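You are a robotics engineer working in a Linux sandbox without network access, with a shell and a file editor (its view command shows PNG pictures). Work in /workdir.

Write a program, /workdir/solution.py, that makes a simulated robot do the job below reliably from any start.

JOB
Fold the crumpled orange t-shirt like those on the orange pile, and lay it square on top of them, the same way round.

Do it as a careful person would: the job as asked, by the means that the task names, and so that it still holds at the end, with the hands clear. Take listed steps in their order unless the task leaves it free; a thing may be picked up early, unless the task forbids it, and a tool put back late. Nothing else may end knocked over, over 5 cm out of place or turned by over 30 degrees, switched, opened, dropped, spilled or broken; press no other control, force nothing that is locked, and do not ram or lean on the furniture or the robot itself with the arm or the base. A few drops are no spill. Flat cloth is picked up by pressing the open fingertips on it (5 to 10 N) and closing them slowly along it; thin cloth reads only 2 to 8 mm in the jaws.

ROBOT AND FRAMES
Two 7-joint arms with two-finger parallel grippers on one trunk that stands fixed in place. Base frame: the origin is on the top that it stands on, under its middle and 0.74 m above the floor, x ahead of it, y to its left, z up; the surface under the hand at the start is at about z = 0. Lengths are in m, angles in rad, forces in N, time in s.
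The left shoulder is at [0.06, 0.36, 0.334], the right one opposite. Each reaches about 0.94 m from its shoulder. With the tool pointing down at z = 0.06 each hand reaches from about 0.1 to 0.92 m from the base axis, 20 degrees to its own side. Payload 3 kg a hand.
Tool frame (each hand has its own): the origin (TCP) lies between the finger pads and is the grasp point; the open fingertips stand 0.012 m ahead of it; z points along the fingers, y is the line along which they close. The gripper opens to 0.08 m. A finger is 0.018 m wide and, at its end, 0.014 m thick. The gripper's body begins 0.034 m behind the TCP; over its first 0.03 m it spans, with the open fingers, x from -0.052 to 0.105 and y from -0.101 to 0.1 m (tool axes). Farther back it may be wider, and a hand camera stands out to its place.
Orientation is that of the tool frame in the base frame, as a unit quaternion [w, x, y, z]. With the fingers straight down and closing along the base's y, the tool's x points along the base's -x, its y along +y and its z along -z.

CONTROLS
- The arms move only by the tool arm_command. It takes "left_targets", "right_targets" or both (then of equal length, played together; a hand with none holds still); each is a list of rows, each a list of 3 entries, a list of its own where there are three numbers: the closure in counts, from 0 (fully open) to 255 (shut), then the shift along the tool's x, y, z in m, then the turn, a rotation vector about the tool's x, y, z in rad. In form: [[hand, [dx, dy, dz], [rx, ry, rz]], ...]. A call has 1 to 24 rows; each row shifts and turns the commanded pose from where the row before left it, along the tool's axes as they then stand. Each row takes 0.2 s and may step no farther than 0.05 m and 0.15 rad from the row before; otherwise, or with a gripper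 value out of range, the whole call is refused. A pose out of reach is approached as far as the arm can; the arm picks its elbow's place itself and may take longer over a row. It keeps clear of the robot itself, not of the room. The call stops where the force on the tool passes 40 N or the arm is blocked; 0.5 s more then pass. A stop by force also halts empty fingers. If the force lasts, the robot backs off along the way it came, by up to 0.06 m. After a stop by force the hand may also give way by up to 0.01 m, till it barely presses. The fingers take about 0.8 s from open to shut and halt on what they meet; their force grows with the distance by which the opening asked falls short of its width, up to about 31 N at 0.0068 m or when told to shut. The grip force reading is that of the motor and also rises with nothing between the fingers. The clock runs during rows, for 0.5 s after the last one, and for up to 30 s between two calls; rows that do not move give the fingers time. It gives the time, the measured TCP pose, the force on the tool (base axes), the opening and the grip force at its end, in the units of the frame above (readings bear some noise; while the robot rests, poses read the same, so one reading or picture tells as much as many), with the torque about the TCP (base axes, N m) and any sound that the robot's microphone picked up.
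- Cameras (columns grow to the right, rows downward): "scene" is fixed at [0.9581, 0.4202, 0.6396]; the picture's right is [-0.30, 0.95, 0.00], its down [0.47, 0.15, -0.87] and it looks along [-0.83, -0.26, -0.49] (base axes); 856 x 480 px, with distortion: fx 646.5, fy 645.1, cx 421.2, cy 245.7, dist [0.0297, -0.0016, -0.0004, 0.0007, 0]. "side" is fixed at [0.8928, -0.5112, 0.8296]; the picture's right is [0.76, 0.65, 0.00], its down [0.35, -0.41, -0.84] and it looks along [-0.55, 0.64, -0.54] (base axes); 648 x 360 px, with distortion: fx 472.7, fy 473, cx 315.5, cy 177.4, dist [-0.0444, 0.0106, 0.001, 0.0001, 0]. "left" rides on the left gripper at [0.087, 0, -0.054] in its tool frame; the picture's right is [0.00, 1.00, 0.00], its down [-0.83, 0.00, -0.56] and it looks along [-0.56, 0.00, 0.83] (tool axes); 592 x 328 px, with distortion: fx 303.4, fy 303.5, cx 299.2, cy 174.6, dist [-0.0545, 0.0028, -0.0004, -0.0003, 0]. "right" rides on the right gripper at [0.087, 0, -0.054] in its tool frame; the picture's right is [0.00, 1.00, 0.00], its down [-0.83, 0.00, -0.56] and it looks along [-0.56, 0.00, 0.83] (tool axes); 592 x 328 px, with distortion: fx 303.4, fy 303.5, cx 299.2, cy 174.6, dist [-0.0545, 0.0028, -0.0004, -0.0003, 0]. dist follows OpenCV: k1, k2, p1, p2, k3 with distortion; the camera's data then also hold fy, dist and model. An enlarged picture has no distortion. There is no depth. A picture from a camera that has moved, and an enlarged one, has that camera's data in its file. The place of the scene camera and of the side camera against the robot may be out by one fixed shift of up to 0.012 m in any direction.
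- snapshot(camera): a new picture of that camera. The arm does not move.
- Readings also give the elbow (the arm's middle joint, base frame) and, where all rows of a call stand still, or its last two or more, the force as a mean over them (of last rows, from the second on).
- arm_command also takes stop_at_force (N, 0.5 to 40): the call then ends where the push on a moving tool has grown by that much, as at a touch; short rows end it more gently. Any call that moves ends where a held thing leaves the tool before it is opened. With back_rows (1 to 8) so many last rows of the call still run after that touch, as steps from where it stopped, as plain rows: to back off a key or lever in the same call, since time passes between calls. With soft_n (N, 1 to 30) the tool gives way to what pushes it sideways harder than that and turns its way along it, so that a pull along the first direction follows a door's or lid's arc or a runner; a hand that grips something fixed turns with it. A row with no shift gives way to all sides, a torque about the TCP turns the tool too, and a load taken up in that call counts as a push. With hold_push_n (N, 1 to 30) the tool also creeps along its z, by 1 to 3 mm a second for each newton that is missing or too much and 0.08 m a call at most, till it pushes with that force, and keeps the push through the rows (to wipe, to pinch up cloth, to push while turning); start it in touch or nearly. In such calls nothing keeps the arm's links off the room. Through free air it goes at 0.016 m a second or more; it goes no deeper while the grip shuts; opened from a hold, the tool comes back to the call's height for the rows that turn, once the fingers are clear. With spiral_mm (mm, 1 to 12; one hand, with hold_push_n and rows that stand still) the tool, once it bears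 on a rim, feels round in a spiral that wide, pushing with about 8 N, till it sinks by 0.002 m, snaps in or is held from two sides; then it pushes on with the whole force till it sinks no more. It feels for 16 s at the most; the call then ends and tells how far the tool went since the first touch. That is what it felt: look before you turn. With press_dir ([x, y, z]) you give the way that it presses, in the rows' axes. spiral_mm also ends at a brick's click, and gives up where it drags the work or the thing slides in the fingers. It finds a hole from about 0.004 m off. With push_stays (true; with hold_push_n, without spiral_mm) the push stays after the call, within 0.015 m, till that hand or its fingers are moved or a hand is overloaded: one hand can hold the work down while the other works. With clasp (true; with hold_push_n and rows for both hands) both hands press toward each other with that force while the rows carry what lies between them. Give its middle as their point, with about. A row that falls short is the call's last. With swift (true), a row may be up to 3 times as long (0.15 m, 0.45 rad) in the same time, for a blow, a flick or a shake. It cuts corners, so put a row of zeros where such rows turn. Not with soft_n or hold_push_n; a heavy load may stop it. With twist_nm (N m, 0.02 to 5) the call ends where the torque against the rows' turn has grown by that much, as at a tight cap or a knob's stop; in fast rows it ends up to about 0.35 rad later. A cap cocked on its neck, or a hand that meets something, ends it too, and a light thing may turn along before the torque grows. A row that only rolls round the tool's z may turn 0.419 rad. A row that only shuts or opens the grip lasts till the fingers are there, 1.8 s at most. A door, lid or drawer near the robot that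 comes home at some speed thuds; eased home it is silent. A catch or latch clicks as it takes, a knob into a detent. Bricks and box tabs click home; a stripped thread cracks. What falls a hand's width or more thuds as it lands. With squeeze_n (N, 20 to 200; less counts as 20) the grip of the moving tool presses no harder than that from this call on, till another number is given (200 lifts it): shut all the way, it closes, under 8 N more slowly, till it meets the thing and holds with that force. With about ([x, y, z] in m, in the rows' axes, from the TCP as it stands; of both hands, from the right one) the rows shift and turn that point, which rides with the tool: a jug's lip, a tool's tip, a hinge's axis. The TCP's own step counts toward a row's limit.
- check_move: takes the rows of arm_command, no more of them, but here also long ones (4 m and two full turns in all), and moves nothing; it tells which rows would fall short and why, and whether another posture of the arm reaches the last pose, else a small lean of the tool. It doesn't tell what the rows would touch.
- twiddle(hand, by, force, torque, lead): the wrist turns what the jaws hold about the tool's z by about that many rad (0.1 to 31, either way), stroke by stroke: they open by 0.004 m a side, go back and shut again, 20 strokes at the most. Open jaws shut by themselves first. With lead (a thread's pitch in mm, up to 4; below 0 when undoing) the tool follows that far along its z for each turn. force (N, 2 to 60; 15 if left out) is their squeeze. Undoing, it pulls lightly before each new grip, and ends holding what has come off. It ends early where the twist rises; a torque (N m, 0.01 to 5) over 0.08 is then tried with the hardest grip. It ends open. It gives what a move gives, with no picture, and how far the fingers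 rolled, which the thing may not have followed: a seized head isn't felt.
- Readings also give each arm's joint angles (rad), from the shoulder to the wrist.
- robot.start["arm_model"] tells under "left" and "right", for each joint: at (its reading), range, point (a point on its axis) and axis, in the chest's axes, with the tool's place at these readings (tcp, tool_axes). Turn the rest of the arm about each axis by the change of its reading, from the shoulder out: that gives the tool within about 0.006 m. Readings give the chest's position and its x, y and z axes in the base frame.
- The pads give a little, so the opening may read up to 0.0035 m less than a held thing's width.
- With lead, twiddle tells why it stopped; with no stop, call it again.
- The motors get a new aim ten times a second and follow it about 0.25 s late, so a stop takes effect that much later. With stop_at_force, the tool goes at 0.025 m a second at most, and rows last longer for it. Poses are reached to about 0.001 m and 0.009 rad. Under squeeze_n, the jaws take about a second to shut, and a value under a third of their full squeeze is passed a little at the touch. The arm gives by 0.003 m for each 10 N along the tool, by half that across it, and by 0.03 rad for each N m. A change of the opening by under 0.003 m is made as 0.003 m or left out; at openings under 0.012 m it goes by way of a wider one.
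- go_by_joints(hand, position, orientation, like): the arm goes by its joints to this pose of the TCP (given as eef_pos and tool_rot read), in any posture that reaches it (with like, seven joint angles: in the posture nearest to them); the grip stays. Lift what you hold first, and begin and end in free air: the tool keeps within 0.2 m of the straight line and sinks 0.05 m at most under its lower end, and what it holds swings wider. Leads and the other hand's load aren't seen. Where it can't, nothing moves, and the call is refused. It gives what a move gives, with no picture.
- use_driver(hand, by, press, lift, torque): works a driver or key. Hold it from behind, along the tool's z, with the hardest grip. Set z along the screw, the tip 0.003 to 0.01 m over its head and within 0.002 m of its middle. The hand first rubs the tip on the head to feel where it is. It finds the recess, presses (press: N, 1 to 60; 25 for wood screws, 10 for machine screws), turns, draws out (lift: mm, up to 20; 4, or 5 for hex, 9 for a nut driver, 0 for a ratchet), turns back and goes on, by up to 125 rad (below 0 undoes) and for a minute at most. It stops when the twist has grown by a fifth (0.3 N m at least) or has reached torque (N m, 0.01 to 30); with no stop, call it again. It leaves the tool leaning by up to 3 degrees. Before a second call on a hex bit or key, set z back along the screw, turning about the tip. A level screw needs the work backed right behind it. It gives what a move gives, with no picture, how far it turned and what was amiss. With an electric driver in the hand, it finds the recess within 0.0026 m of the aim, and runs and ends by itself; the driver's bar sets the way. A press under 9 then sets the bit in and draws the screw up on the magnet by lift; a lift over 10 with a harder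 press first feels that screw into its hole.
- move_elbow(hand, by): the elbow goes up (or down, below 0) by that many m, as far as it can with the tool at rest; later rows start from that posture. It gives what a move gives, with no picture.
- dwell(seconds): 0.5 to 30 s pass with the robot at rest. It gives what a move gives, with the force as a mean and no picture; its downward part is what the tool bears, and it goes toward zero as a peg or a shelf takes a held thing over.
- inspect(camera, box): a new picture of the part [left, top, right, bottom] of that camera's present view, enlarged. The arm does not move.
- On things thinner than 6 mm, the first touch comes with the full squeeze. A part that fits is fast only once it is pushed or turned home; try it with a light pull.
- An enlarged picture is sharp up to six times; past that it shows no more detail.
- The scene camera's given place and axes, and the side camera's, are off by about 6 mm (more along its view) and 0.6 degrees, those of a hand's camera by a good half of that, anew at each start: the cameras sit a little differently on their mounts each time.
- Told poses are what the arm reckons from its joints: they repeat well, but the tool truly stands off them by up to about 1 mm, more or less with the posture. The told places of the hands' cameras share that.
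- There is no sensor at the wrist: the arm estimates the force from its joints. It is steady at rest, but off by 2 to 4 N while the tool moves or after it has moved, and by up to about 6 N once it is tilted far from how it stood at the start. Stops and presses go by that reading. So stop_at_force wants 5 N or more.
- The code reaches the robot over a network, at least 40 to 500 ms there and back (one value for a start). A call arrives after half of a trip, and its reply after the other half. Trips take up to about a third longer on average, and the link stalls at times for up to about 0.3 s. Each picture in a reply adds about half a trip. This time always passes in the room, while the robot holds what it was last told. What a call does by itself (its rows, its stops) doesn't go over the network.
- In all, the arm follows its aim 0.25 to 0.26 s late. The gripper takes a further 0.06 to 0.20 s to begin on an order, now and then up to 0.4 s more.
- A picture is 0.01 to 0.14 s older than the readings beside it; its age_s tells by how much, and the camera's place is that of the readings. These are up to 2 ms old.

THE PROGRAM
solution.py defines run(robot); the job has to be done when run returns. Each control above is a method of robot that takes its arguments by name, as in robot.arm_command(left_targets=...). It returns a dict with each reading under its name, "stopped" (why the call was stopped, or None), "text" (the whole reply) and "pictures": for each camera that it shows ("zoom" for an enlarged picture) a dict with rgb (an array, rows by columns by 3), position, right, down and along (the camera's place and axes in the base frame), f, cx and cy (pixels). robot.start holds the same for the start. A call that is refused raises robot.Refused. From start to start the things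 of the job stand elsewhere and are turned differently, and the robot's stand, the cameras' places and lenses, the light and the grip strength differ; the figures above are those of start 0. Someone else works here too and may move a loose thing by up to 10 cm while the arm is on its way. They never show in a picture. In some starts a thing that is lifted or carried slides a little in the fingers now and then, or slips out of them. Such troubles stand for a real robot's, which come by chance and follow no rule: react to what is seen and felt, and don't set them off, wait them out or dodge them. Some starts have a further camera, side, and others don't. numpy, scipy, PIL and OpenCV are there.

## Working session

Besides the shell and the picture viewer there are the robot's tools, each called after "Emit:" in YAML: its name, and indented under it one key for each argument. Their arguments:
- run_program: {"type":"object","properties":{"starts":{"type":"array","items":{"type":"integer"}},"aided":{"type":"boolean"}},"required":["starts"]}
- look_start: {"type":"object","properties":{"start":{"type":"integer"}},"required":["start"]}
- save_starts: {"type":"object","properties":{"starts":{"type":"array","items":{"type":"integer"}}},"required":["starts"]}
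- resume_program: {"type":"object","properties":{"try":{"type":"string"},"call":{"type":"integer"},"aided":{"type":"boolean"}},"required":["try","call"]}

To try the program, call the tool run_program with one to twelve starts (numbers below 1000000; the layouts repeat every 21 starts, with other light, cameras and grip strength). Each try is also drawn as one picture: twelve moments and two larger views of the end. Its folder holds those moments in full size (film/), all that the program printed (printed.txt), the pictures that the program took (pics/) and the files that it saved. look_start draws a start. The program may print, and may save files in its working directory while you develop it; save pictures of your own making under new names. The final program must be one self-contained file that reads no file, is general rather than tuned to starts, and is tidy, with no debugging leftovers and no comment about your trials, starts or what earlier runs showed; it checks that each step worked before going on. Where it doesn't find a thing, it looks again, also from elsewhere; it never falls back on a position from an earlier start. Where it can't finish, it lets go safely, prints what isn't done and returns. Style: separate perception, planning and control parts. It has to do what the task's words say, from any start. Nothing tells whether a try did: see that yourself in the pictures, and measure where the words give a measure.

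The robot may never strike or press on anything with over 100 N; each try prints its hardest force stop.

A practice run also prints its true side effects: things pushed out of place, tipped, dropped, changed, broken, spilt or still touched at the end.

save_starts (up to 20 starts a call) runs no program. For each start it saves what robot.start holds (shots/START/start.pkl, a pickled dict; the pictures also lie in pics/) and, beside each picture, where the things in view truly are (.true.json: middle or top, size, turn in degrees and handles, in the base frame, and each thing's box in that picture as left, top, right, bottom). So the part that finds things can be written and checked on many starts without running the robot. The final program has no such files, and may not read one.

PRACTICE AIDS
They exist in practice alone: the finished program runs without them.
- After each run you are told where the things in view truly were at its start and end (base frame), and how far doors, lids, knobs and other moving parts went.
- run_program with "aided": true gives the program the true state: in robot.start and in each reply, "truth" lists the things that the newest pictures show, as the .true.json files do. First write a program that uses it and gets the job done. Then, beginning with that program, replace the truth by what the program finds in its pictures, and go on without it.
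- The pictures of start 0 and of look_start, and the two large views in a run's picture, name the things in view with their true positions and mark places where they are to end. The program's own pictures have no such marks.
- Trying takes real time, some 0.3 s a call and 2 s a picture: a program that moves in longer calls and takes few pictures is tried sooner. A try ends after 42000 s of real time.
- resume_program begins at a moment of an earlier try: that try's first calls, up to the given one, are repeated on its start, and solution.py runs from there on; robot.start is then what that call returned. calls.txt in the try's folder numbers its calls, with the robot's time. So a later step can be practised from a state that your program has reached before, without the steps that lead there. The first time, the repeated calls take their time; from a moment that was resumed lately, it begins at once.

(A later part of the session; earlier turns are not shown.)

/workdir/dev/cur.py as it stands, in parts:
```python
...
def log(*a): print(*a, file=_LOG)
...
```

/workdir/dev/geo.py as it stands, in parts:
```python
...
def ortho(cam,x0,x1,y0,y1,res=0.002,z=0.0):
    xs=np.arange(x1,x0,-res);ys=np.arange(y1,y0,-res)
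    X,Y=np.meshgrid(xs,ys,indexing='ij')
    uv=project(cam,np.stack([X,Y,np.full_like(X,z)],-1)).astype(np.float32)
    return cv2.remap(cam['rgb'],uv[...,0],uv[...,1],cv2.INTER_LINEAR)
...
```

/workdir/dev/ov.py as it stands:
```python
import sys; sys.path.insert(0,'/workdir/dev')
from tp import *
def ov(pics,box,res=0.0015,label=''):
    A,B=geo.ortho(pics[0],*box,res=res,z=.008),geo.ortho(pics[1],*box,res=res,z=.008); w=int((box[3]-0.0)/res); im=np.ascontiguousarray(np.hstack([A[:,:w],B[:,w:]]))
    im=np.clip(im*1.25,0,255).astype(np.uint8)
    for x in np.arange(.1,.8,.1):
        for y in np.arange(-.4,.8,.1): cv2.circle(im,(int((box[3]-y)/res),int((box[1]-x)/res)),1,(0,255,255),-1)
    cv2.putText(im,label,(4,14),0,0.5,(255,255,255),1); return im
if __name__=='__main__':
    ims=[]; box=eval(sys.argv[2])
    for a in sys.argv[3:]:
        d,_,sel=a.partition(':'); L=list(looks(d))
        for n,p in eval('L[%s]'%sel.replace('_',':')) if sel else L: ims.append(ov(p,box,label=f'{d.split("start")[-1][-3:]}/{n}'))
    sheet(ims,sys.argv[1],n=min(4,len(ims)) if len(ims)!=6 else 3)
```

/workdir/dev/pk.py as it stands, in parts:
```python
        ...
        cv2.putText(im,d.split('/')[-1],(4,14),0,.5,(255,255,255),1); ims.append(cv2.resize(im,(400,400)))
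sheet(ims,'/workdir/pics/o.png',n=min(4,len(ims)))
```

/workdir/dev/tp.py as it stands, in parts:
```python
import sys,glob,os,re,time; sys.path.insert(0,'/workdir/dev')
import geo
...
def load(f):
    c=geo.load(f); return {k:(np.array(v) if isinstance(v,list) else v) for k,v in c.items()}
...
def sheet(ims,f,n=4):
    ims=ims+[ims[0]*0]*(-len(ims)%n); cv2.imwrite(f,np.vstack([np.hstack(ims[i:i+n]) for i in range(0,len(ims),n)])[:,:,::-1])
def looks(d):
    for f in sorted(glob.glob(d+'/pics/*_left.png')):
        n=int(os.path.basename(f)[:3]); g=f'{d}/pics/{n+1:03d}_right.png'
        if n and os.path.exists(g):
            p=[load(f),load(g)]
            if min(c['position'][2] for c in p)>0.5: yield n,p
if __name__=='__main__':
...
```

```bash
cd /workdir; cat > dev/tr.py <<'EOF'
import sys; sys.path.insert(0,'/workdir/dev')
from tp import *
ims=[]
box=(.22,.66,-.52,.08)
for d in sys.argv[1:]:
    for f in sorted(glob.glob(d+'/pics/*_left.png')):
        n=int(os.path.basename(f)[:3])
        if n and not os.path.exists(f'{d}/pics/{n+1:03d}_right.png'):
            c=load(f)
            if c['position'][1]>.3 and c['along'][1]<-.2:
                im=np.ascontiguousarray(geo.ortho(c,*box,res=.0019,z=.005)); cv2.putText(im,f'{d.split("start")[-1]}/{n}',(4,14),0,.5,(0,0,0),1); ims.append(im)
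sheet(ims,'/workdir/pics/o.png',n=6)
EOF
python3 dev/tr.py runs/020_start23 runs/020_start41 runs/020_start21 runs/020_start22 runs/020_start32
```

```text
(no output)
```

View /workdir/pics/o.png

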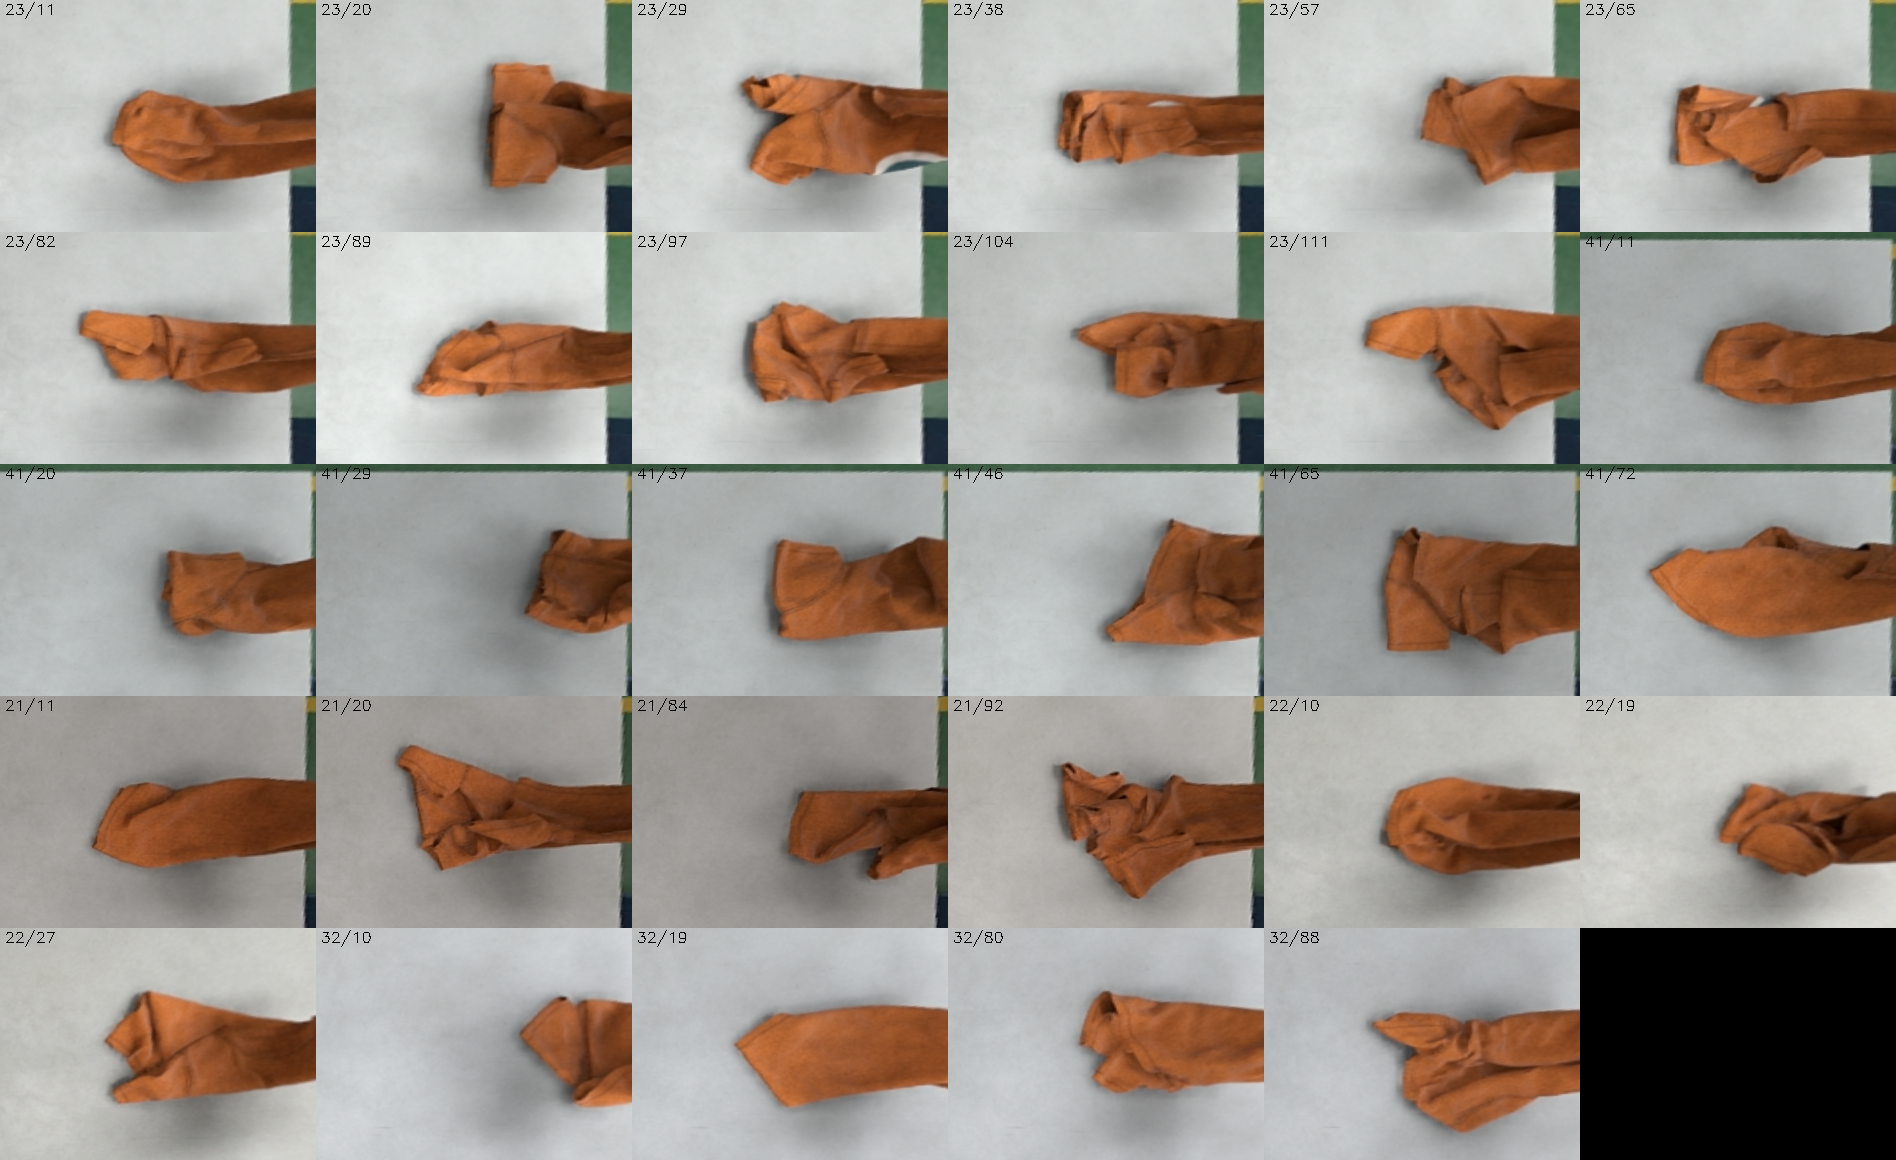

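```bash
cd /workdir; sed -i 's/im=np.clip(im\*1.25,0,255)/im=np.clip(im*1.05,0,255)/' dev/ov.py; python3 dev/ov.py pics/o.png "(.14,.76,-.38,.32)" runs/020_start23:1_ runs/020_start41:1_3; grep -o "own_corners.*neck': [^}]*" runs/020_start23/log.txt | wc -l; grep -n -B3 -A3 "trail length" runs/020_start23/log.txt | grep -E "own_corners|length" | cut -c1-200
```

```text
71
24-        [{'top_z': 0.287, 'own_corners': [[0.399, -0.132, 0.001], [0.433, -0.239, 0.002], [0.417, -0.393, 0.25], [0.409, -0.369, 0.001]], 'neck': [0.416, -0.402, 0.251]}] cpu 0.1
25:   trail length 0.427 tail [0.398, -0.15] cpu 0.6
28-        [{'top_z': 0.086, 'own_corners': [[0.399, -0.132, 0.002], [0.433, -0.239, 0.002], [0.409, -0.395, 0.048], [0.408, -0.367, 0.001]], 'neck': [0.402, -0.406, 0.045]}] cpu 0.1
43-        [{'top_z': 0.276, 'own_corners': [[0.41, -0.376, 0.247], [0.489, -0.39, 0.099], [0.53, -0.245, 0.001], [0.32, -0.243, 0.001]], 'neck': [0.354, -0.245, 0.002]}] cpu 0.1
44:   trail length 0.342 tail [0.519, -0.269] cpu 0.5
47-        [{'top_z': 0.081, 'own_corners': [[0.423, -0.362, 0.031], [0.471, -0.405, 0.02], [0.53, -0.245, 0.001], [0.319, -0.243, 0.001]], 'neck': [0.354, -0.246, 0.002]}] cpu 0.1
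62-        [{'top_z': 0.271, 'own_corners': [[0.514, -0.134, 0.002], [0.426, -0.285, 0.002], [0.416, -0.375, 0.259], [0.356, -0.14, 0.001]], 'neck': [0.477, -0.327, 0.034]}] cpu 0.1
63:   trail length 0.440 tail [0.494, -0.147] cpu 0.6
66-        [{'top_z': 0.066, 'own_corners': [[0.514, -0.134, 0.002], [0.426, -0.285, 0.002], [0.413, -0.37, 0.051], [0.356, -0.141, 0.003]], 'neck': [0.468, -0.351, 0.037]}] cpu 0.1
81-        [{'top_z': 0.275, 'own_corners': [[0.423, -0.379, 0.255], [0.444, -0.485, 0.032], [0.391, -0.118, 0.007], [0.405, -0.218, 0.032]], 'neck': [0.37, -0.153, 0.016]}] cpu 0.1
82:   trail length 0.430 tail [0.391, -0.147] cpu 0.5
126-        [{'top_z': 0.289, 'own_corners': [[0.407, -0.212, 0.002], [0.32, -0.323, 0.006], [0.422, -0.381, 0.259], [0.388, -0.374, 0.019]], 'neck': [0.417, -0.414, 0.275]}] cpu 0.1
127:   trail length 0.339 tail [0.41, -0.236] cpu 0.5
130-        [{'top_z': 0.075, 'own_corners': [[0.407, -0.216, 0.002], [0.319, -0.331, 0.007], [0.4, -0.391, 0.045], [0.39, -0.404, 0.009]], 'neck': [0.374, -0.423, 0.054]}] cpu 0.1
145-        [{'top_z': 0.27, 'own_corners': [[0.42, -0.381, 0.256], [0.41, -0.275, 0.045], [0.359, -0.087, 0.01], [0.323, -0.236, 0.007]], 'neck': [0.435, -0.122, 0.012]}] cpu 0.0
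146:   trail length 0.462 tail [0.368, -0.118] cpu 0.5
190-        [{'top_z': 0.293, 'own_corners': [[0.424, -0.389, 0.267], [0.41, -0.423, 0.006], [0.478, -0.063, 0.003], [0.425, -0.22, 0.037]], 'neck': [0.408, -0.172, 0.002]}] cpu 0.1
191:   trail length 0.490 tail [0.475, -0.089] cpu 0.5
194-        [{'top_z': 0.098, 'own_corners': [[0.437, -0.416, 0.024], [0.405, -0.42, 0.002], [0.478, -0.064, 0.003], [0.425, -0.229, 0.038]], 'neck': [0.408, -0.172, 0.002]}] cpu 0.1
209-        [{'top_z': 0.269, 'own_corners': [[0.37, -0.097, 0.007], [0.452, -0.243, 0.027], [0.422, -0.375, 0.259], [0.394, -0.125, 0.022]], 'neck': [0.454, -0.379, 0.071]}] cpu 0.1
210:   trail length 0.453 tail [0.369, -0.128] cpu 0.5
213-        [{'top_z': 0.067, 'own_corners': [[0.371, -0.097, 0.008], [0.452, -0.245, 0.028], [0.435, -0.37, 0.027], [0.395, -0.128, 0.022]], 'neck': [0.442, -0.401, 0.016]}] cpu 0.1
228-        [{'top_z': 0.28, 'own_corners': [[0.428, -0.372, 0.264], [0.43, -0.308, 0.032], [0.384, -0.148, 0.001], [0.367, -0.25, 0.041]], 'neck': [0.496, -0.183, 0.002]}] cpu 0.0
229:   trail length 0.412 tail [0.473, -0.17] cpu 0.4
232-        [{'top_z': 0.059, 'own_corners': [[0.415, -0.361, 0.03], [0.433, -0.322, 0.035], [0.384, -0.148, 0.001], [0.37, -0.256, 0.037]], 'neck': [0.497, -0.184, 0.002]}] cpu 0.1
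247-        [{'top_z': 0.27, 'own_corners': [[0.459, -0.153, 0.012], [0.371, -0.235, 0.002], [0.343, -0.397, 0.05], [0.445, -0.3, 0.046]], 'neck': [0.427, -0.381, 0.228]}] cpu 0.0
248:   trail length 0.396 tail [0.467, -0.186] cpu 0.5
251-        [{'top_z': 0.081, 'own_corners': [[0.46, -0.152, 0.012], [0.371, -0.235, 0.002], [0.337, -0.404, 0.003], [0.442, -0.304, 0.045]], 'neck': [0.462, -0.392, 0.035]}] cpu 0.0
266-        [{'top_z': 0.28, 'own_corners': [[0.408, -0.383, 0.268], [0.426, -0.331, 0.021], [0.458, -0.105, 0.001], [0.342, -0.317, 0.011]], 'neck': [0.418, -0.275, 0.004]}] cpu 0.0
267:   trail length 0.445 tail [0.455, -0.131] cpu 0.5
```

View /workdir/pics/o.png

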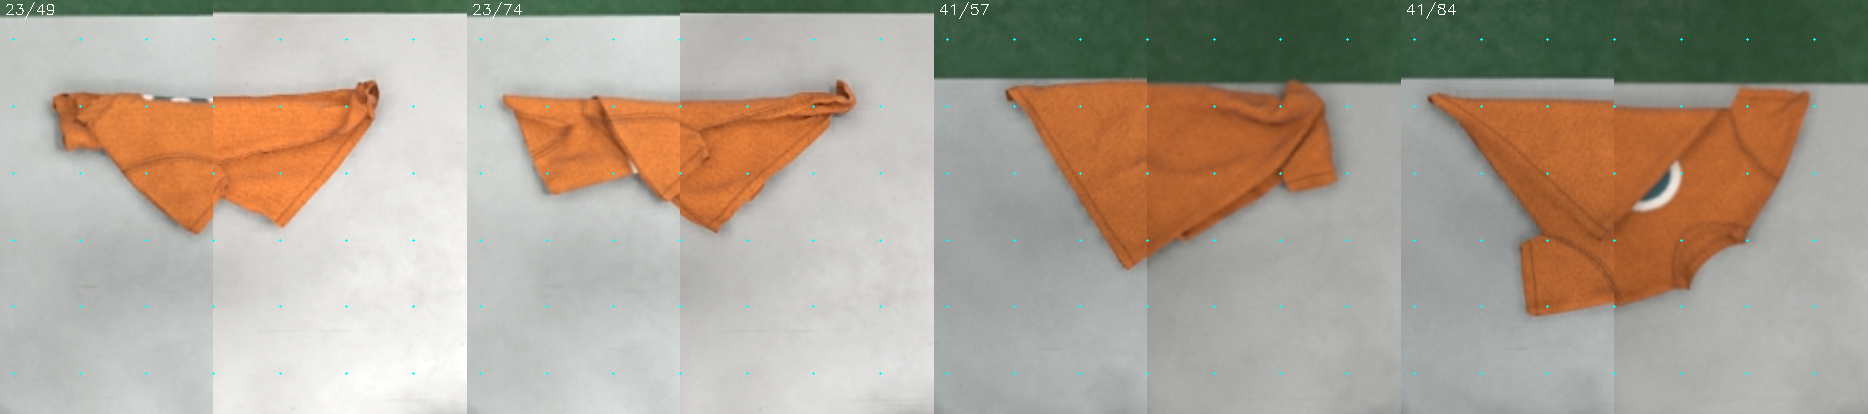

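View /workdir/runs/020_start23/film.png

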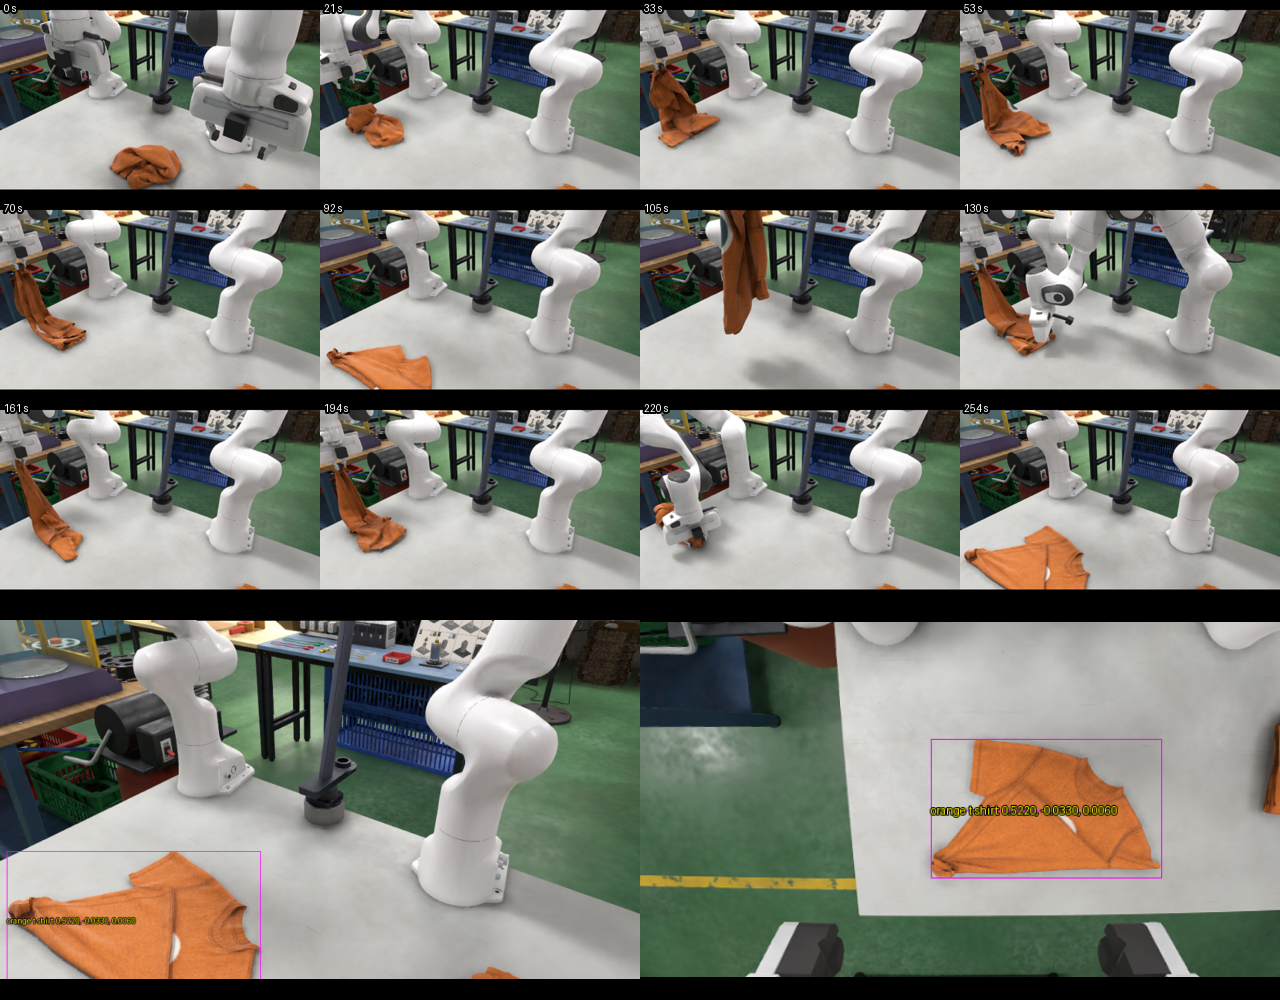

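```bash
cd /workdir; grep -h "tuck_sides strip\|TOP edges" runs/020_*/log.txt | cut -c1-220; cat runs/020_start{21,41}/printed.txt; python3 dev/ov.py pics/o.png "(.14,.76,-.38,.32)" runs/020_start41:3_ runs/020_start32:1_5; python3 -c "
import cv2; im=cv2.imread('/workdir/pics/o.png'); cv2.imwrite('/workdir/pics/o.png',cv2.resize(im,None,fx=.8,fy=.8,interpolation=cv2.INTER_AREA))"
```

```text
   tuck_sides strip [0.501, 0.003] 178.9 [0.455, 0.192] out 0.011 widths [[97, 103], [99, 101], [93, 92], [95, 86], [91, 80]] cpu 9.9
   TOP edges out (near, right, far, left) [0.006, 0.01, 0.01, 0.012] print [0.005, 0.012] 0.003552
   tuck_sides strip [0.492, 0.006] -178.2 [0.449, 0.193] out 0.019 widths [[100, 112], [101, 100], [96, 95], [89, 90], [87, 88]] cpu 10.1
   TOP edges out (near, right, far, left) [-0.0, 0.016, 0.007, 0.012] print [-0.001, 0.02] 0.0038199999999999996
Trying again: with its sides tucked under, the shirt measures 0.463 by 0.212 m
stopped early
Trying again: with its sides tucked under, the shirt measures 0.434 by 0.208 m
stopped early
```

View /workdir/pics/o.png

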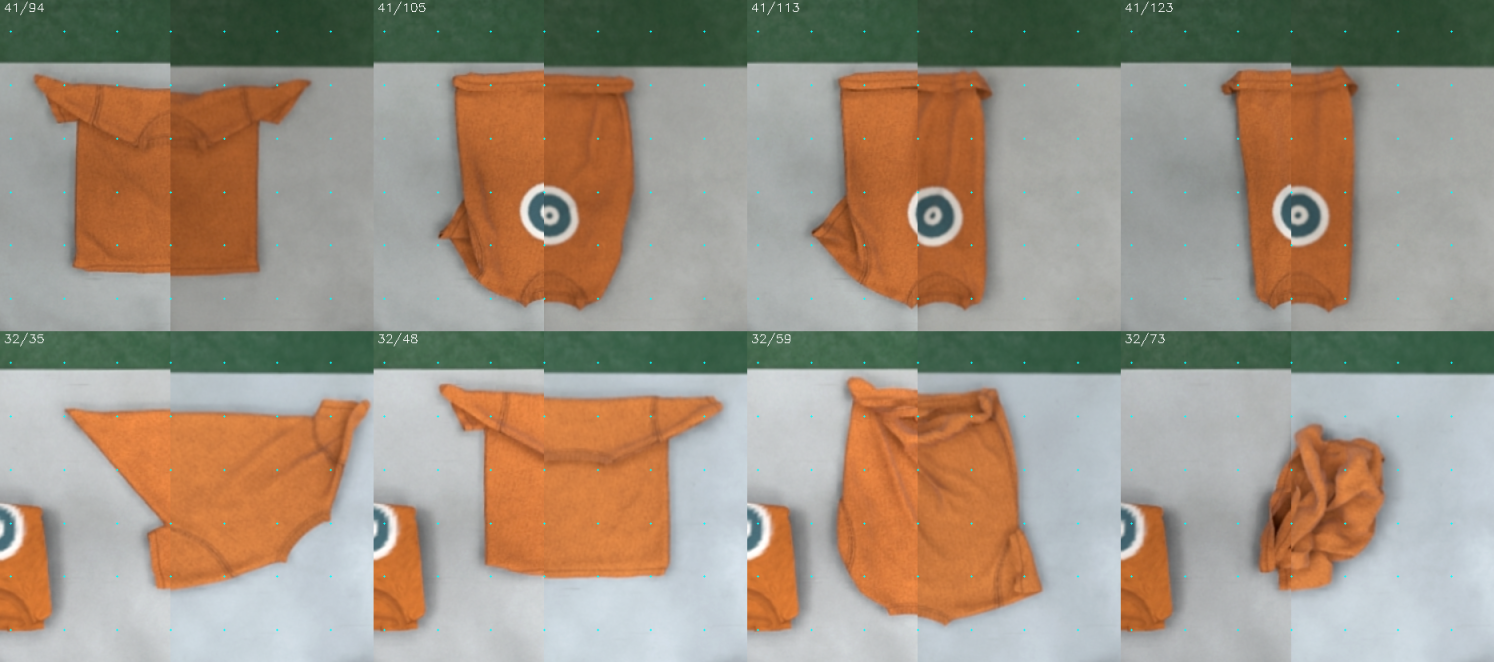

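```bash
cd /workdir; cat > dev/pw.py <<'EOF'
import sys,re,numpy as np
for d in sys.argv[1:]:
    L=open(d+'/log.txt').read().split('\n'); what=None
    for i,l in enumerate(L):
        if l.startswith('   spread'): what=re.search(r'\} (\S+)',l).group(1)
        if l.startswith('>> tuck t') : what='tuck'
        if l.startswith('>> trail') : what='trail'
        if l.startswith('>> place') : what='place'
        if 'hold_push_n' in l and what not in('trail',):
            out=[]
            j=i-1
            while j>0 and 'own_corners' not in L[j]: j-=1
            C=np.array(eval(re.search(r"'own_corners': (\[\[.*?\]\])",L[j]).group(1))) if j else None
            for k in (1,2):
                m=re.match(r'\s+([lr]) p=(\[.*?\]) F=(\[.*?\]) w=(\S+)',L[i+k])
                if m:
                    p=np.array(eval(m.group(2))); s='%s w=%.1f z=%.0f'%(m.group(1),1e3*float(m.group(4)),1e3*p[2])
                    if C is not None and what not in('tuck','place'):
                        dd=p[:2]-C[:,:2]; n=np.linalg.norm(dd,axis=1).argmin(); s+=' c%d off %s |%.0f|'%(n,(dd[n]*1e3).round().astype(int),1e3*np.linalg.norm(dd[n]))
                    out.append(s)
            print(d[-7:],re.search(r't=(\S+)',l).group(1),what,'SHORT' if 'SHORT' in l else '',' | '.join(out))
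EOF
python3 dev/pw.py runs/020_*
```

```text
start21 49.3 0.55  l w=4.0 z=15 c2 off [ -4 -17] |17|
start21 83.0 0.47  l w=3.8 z=14 c2 off [ -7 -21] |22| | r w=3.6 z=15 c3 off [24  8] |25|
start21 107.8 0.312  l w=3.6 z=15 c1 off [ 18 -19] |26| | r w=3.8 z=15 c0 off [19 14] |24|
start21 134.4 tuck  l w=3.4 z=17 | r w=5.0 z=17
start21 160.5 tuck  l w=3.8 z=15 | r w=4.4 z=15
start21 220.0 0.55  l w=4.0 z=14 c2 off [-14 -15] |21|
start21 258.7 0.47  l w=4.2 z=14 c2 off [ -2 -25] |25| | r w=3.6 z=15 c3 off [23 10] |25|
start21 283.4 0.312  l w=5.9 z=15 c1 off [  5 -16] |17| | r w=5.5 z=16 c0 off [-6  3] |7|
start22 63.9 0.55  l w=3.6 z=15 c0 off [  4 -28] |28|
start22 97.0 0.47  l w=4.2 z=14 c3 off [ 24 -10] |26| | r w=3.9 z=13 c2 off [ 4 16] |16|
start22 122.7 0.312  l w=6.2 z=15 c0 off [ -1 -30] |30| | r w=5.7 z=16 c1 off [15 17] |23|
start22 149.8 0.312  l w=6.2 z=13 c0 off [ -6 -27] |28| | r w=6.5 z=17 c1 off [12 18] |22|
start22 183.7 0.312  l w=6.5 z=16 c1 off [-7 11] |13| | r w=4.7 z=17 c0 off [24 -4] |24|
start22 218.2 tuck  l w=4.4 z=15 | r w=6.5 z=17
start22 245.1 tuck  l w=6.5 z=16 | r w=3.6 z=15
start22 268.4 place  l w=7.8 z=18 | r w=6.5 z=18
start23 76.6 0.55  l w=5.3 z=16 c2 off [  1 -30] |30|
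start23 132.2 0.55  l w=4.6 z=16 c2 off [  8 -30] |31|
start23 238.0 0.55  l w=3.7 z=15 c2 off [  0 -31] |31|
start24 43.2 0.55  l w=3.6 z=14 c2 off [  2 -21] |21|
start24 84.3 0.47  l w=4.2 z=14 c2 off [ -9 -22] |24| | r w=4.4 z=15 c3 off [18  6] |19|
start24 108.5 0.312  l w=6.5 z=15 c1 off [ 12 -13] |18| | r w=4.6 z=15 c0 off [11  3] |11|
start24 138.6 tuck  l w=4.4 z=15 | r w=7.4 z=18
start24 160.6 tuck  l w=4.7 z=16 | r w=4.2 z=15
start24 187.2 place  l w=7.2 z=18 | r w=8.4 z=18
start32 51.3 0.55  l w=4.2 z=14 c0 off [ -3 -22] |22|
start32 93.6 0.47  l w=4.2 z=14 c3 off [16 -3] |16| | r w=4.4 z=14 c2 off [-15   8] |17|
start32 124.1 0.312  l w=4.9 z=15 c0 off [-15  -8] |17| | r w=2.3 z=16 c1 off [12 17] |21|
start32 157.1 0.312  l w=4.7 z=14 c0 off [-3  0] |3| | r w=3.9 z=15 c1 off [ -4 -17] |17|
start32 220.7 0.55  l w=4.2 z=13 c3 off [ -2 -23] |23|
start32 258.3 0.47  l w=3.6 z=13 c3 off [-13 -19] |23| | r w=4.4 z=16 c2 off [10  6] |12|
start32 287.9 0.312  l w=4.4 z=14 c0 off [17 -6] |18| | r w=4.2 z=16 c1 off [5 3] |6|
start41 109.6 0.55  l w=3.9 z=14 c1 off [ 10 -23] |25|
start41 171.9 0.55  l w=3.9 z=14 c1 off [ -3 -20] |20|
start41 208.7 0.47  l w=4.1 z=15 c2 off [23 -7] |24| | r w=3.9 z=14 c3 off [-9 19] |21|
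start41 231.0 0.312 SHORT l w=4.4 z=16 c1 off [ 11 -22] |25| | r w=4.1 z=16 c0 off [19 18] |26|
start41 257.0 tuck  l w=4.1 z=14 | r w=6.2 z=18
start41 279.7 tuck  l w=7.1 z=18 | r w=4.4 z=15
```

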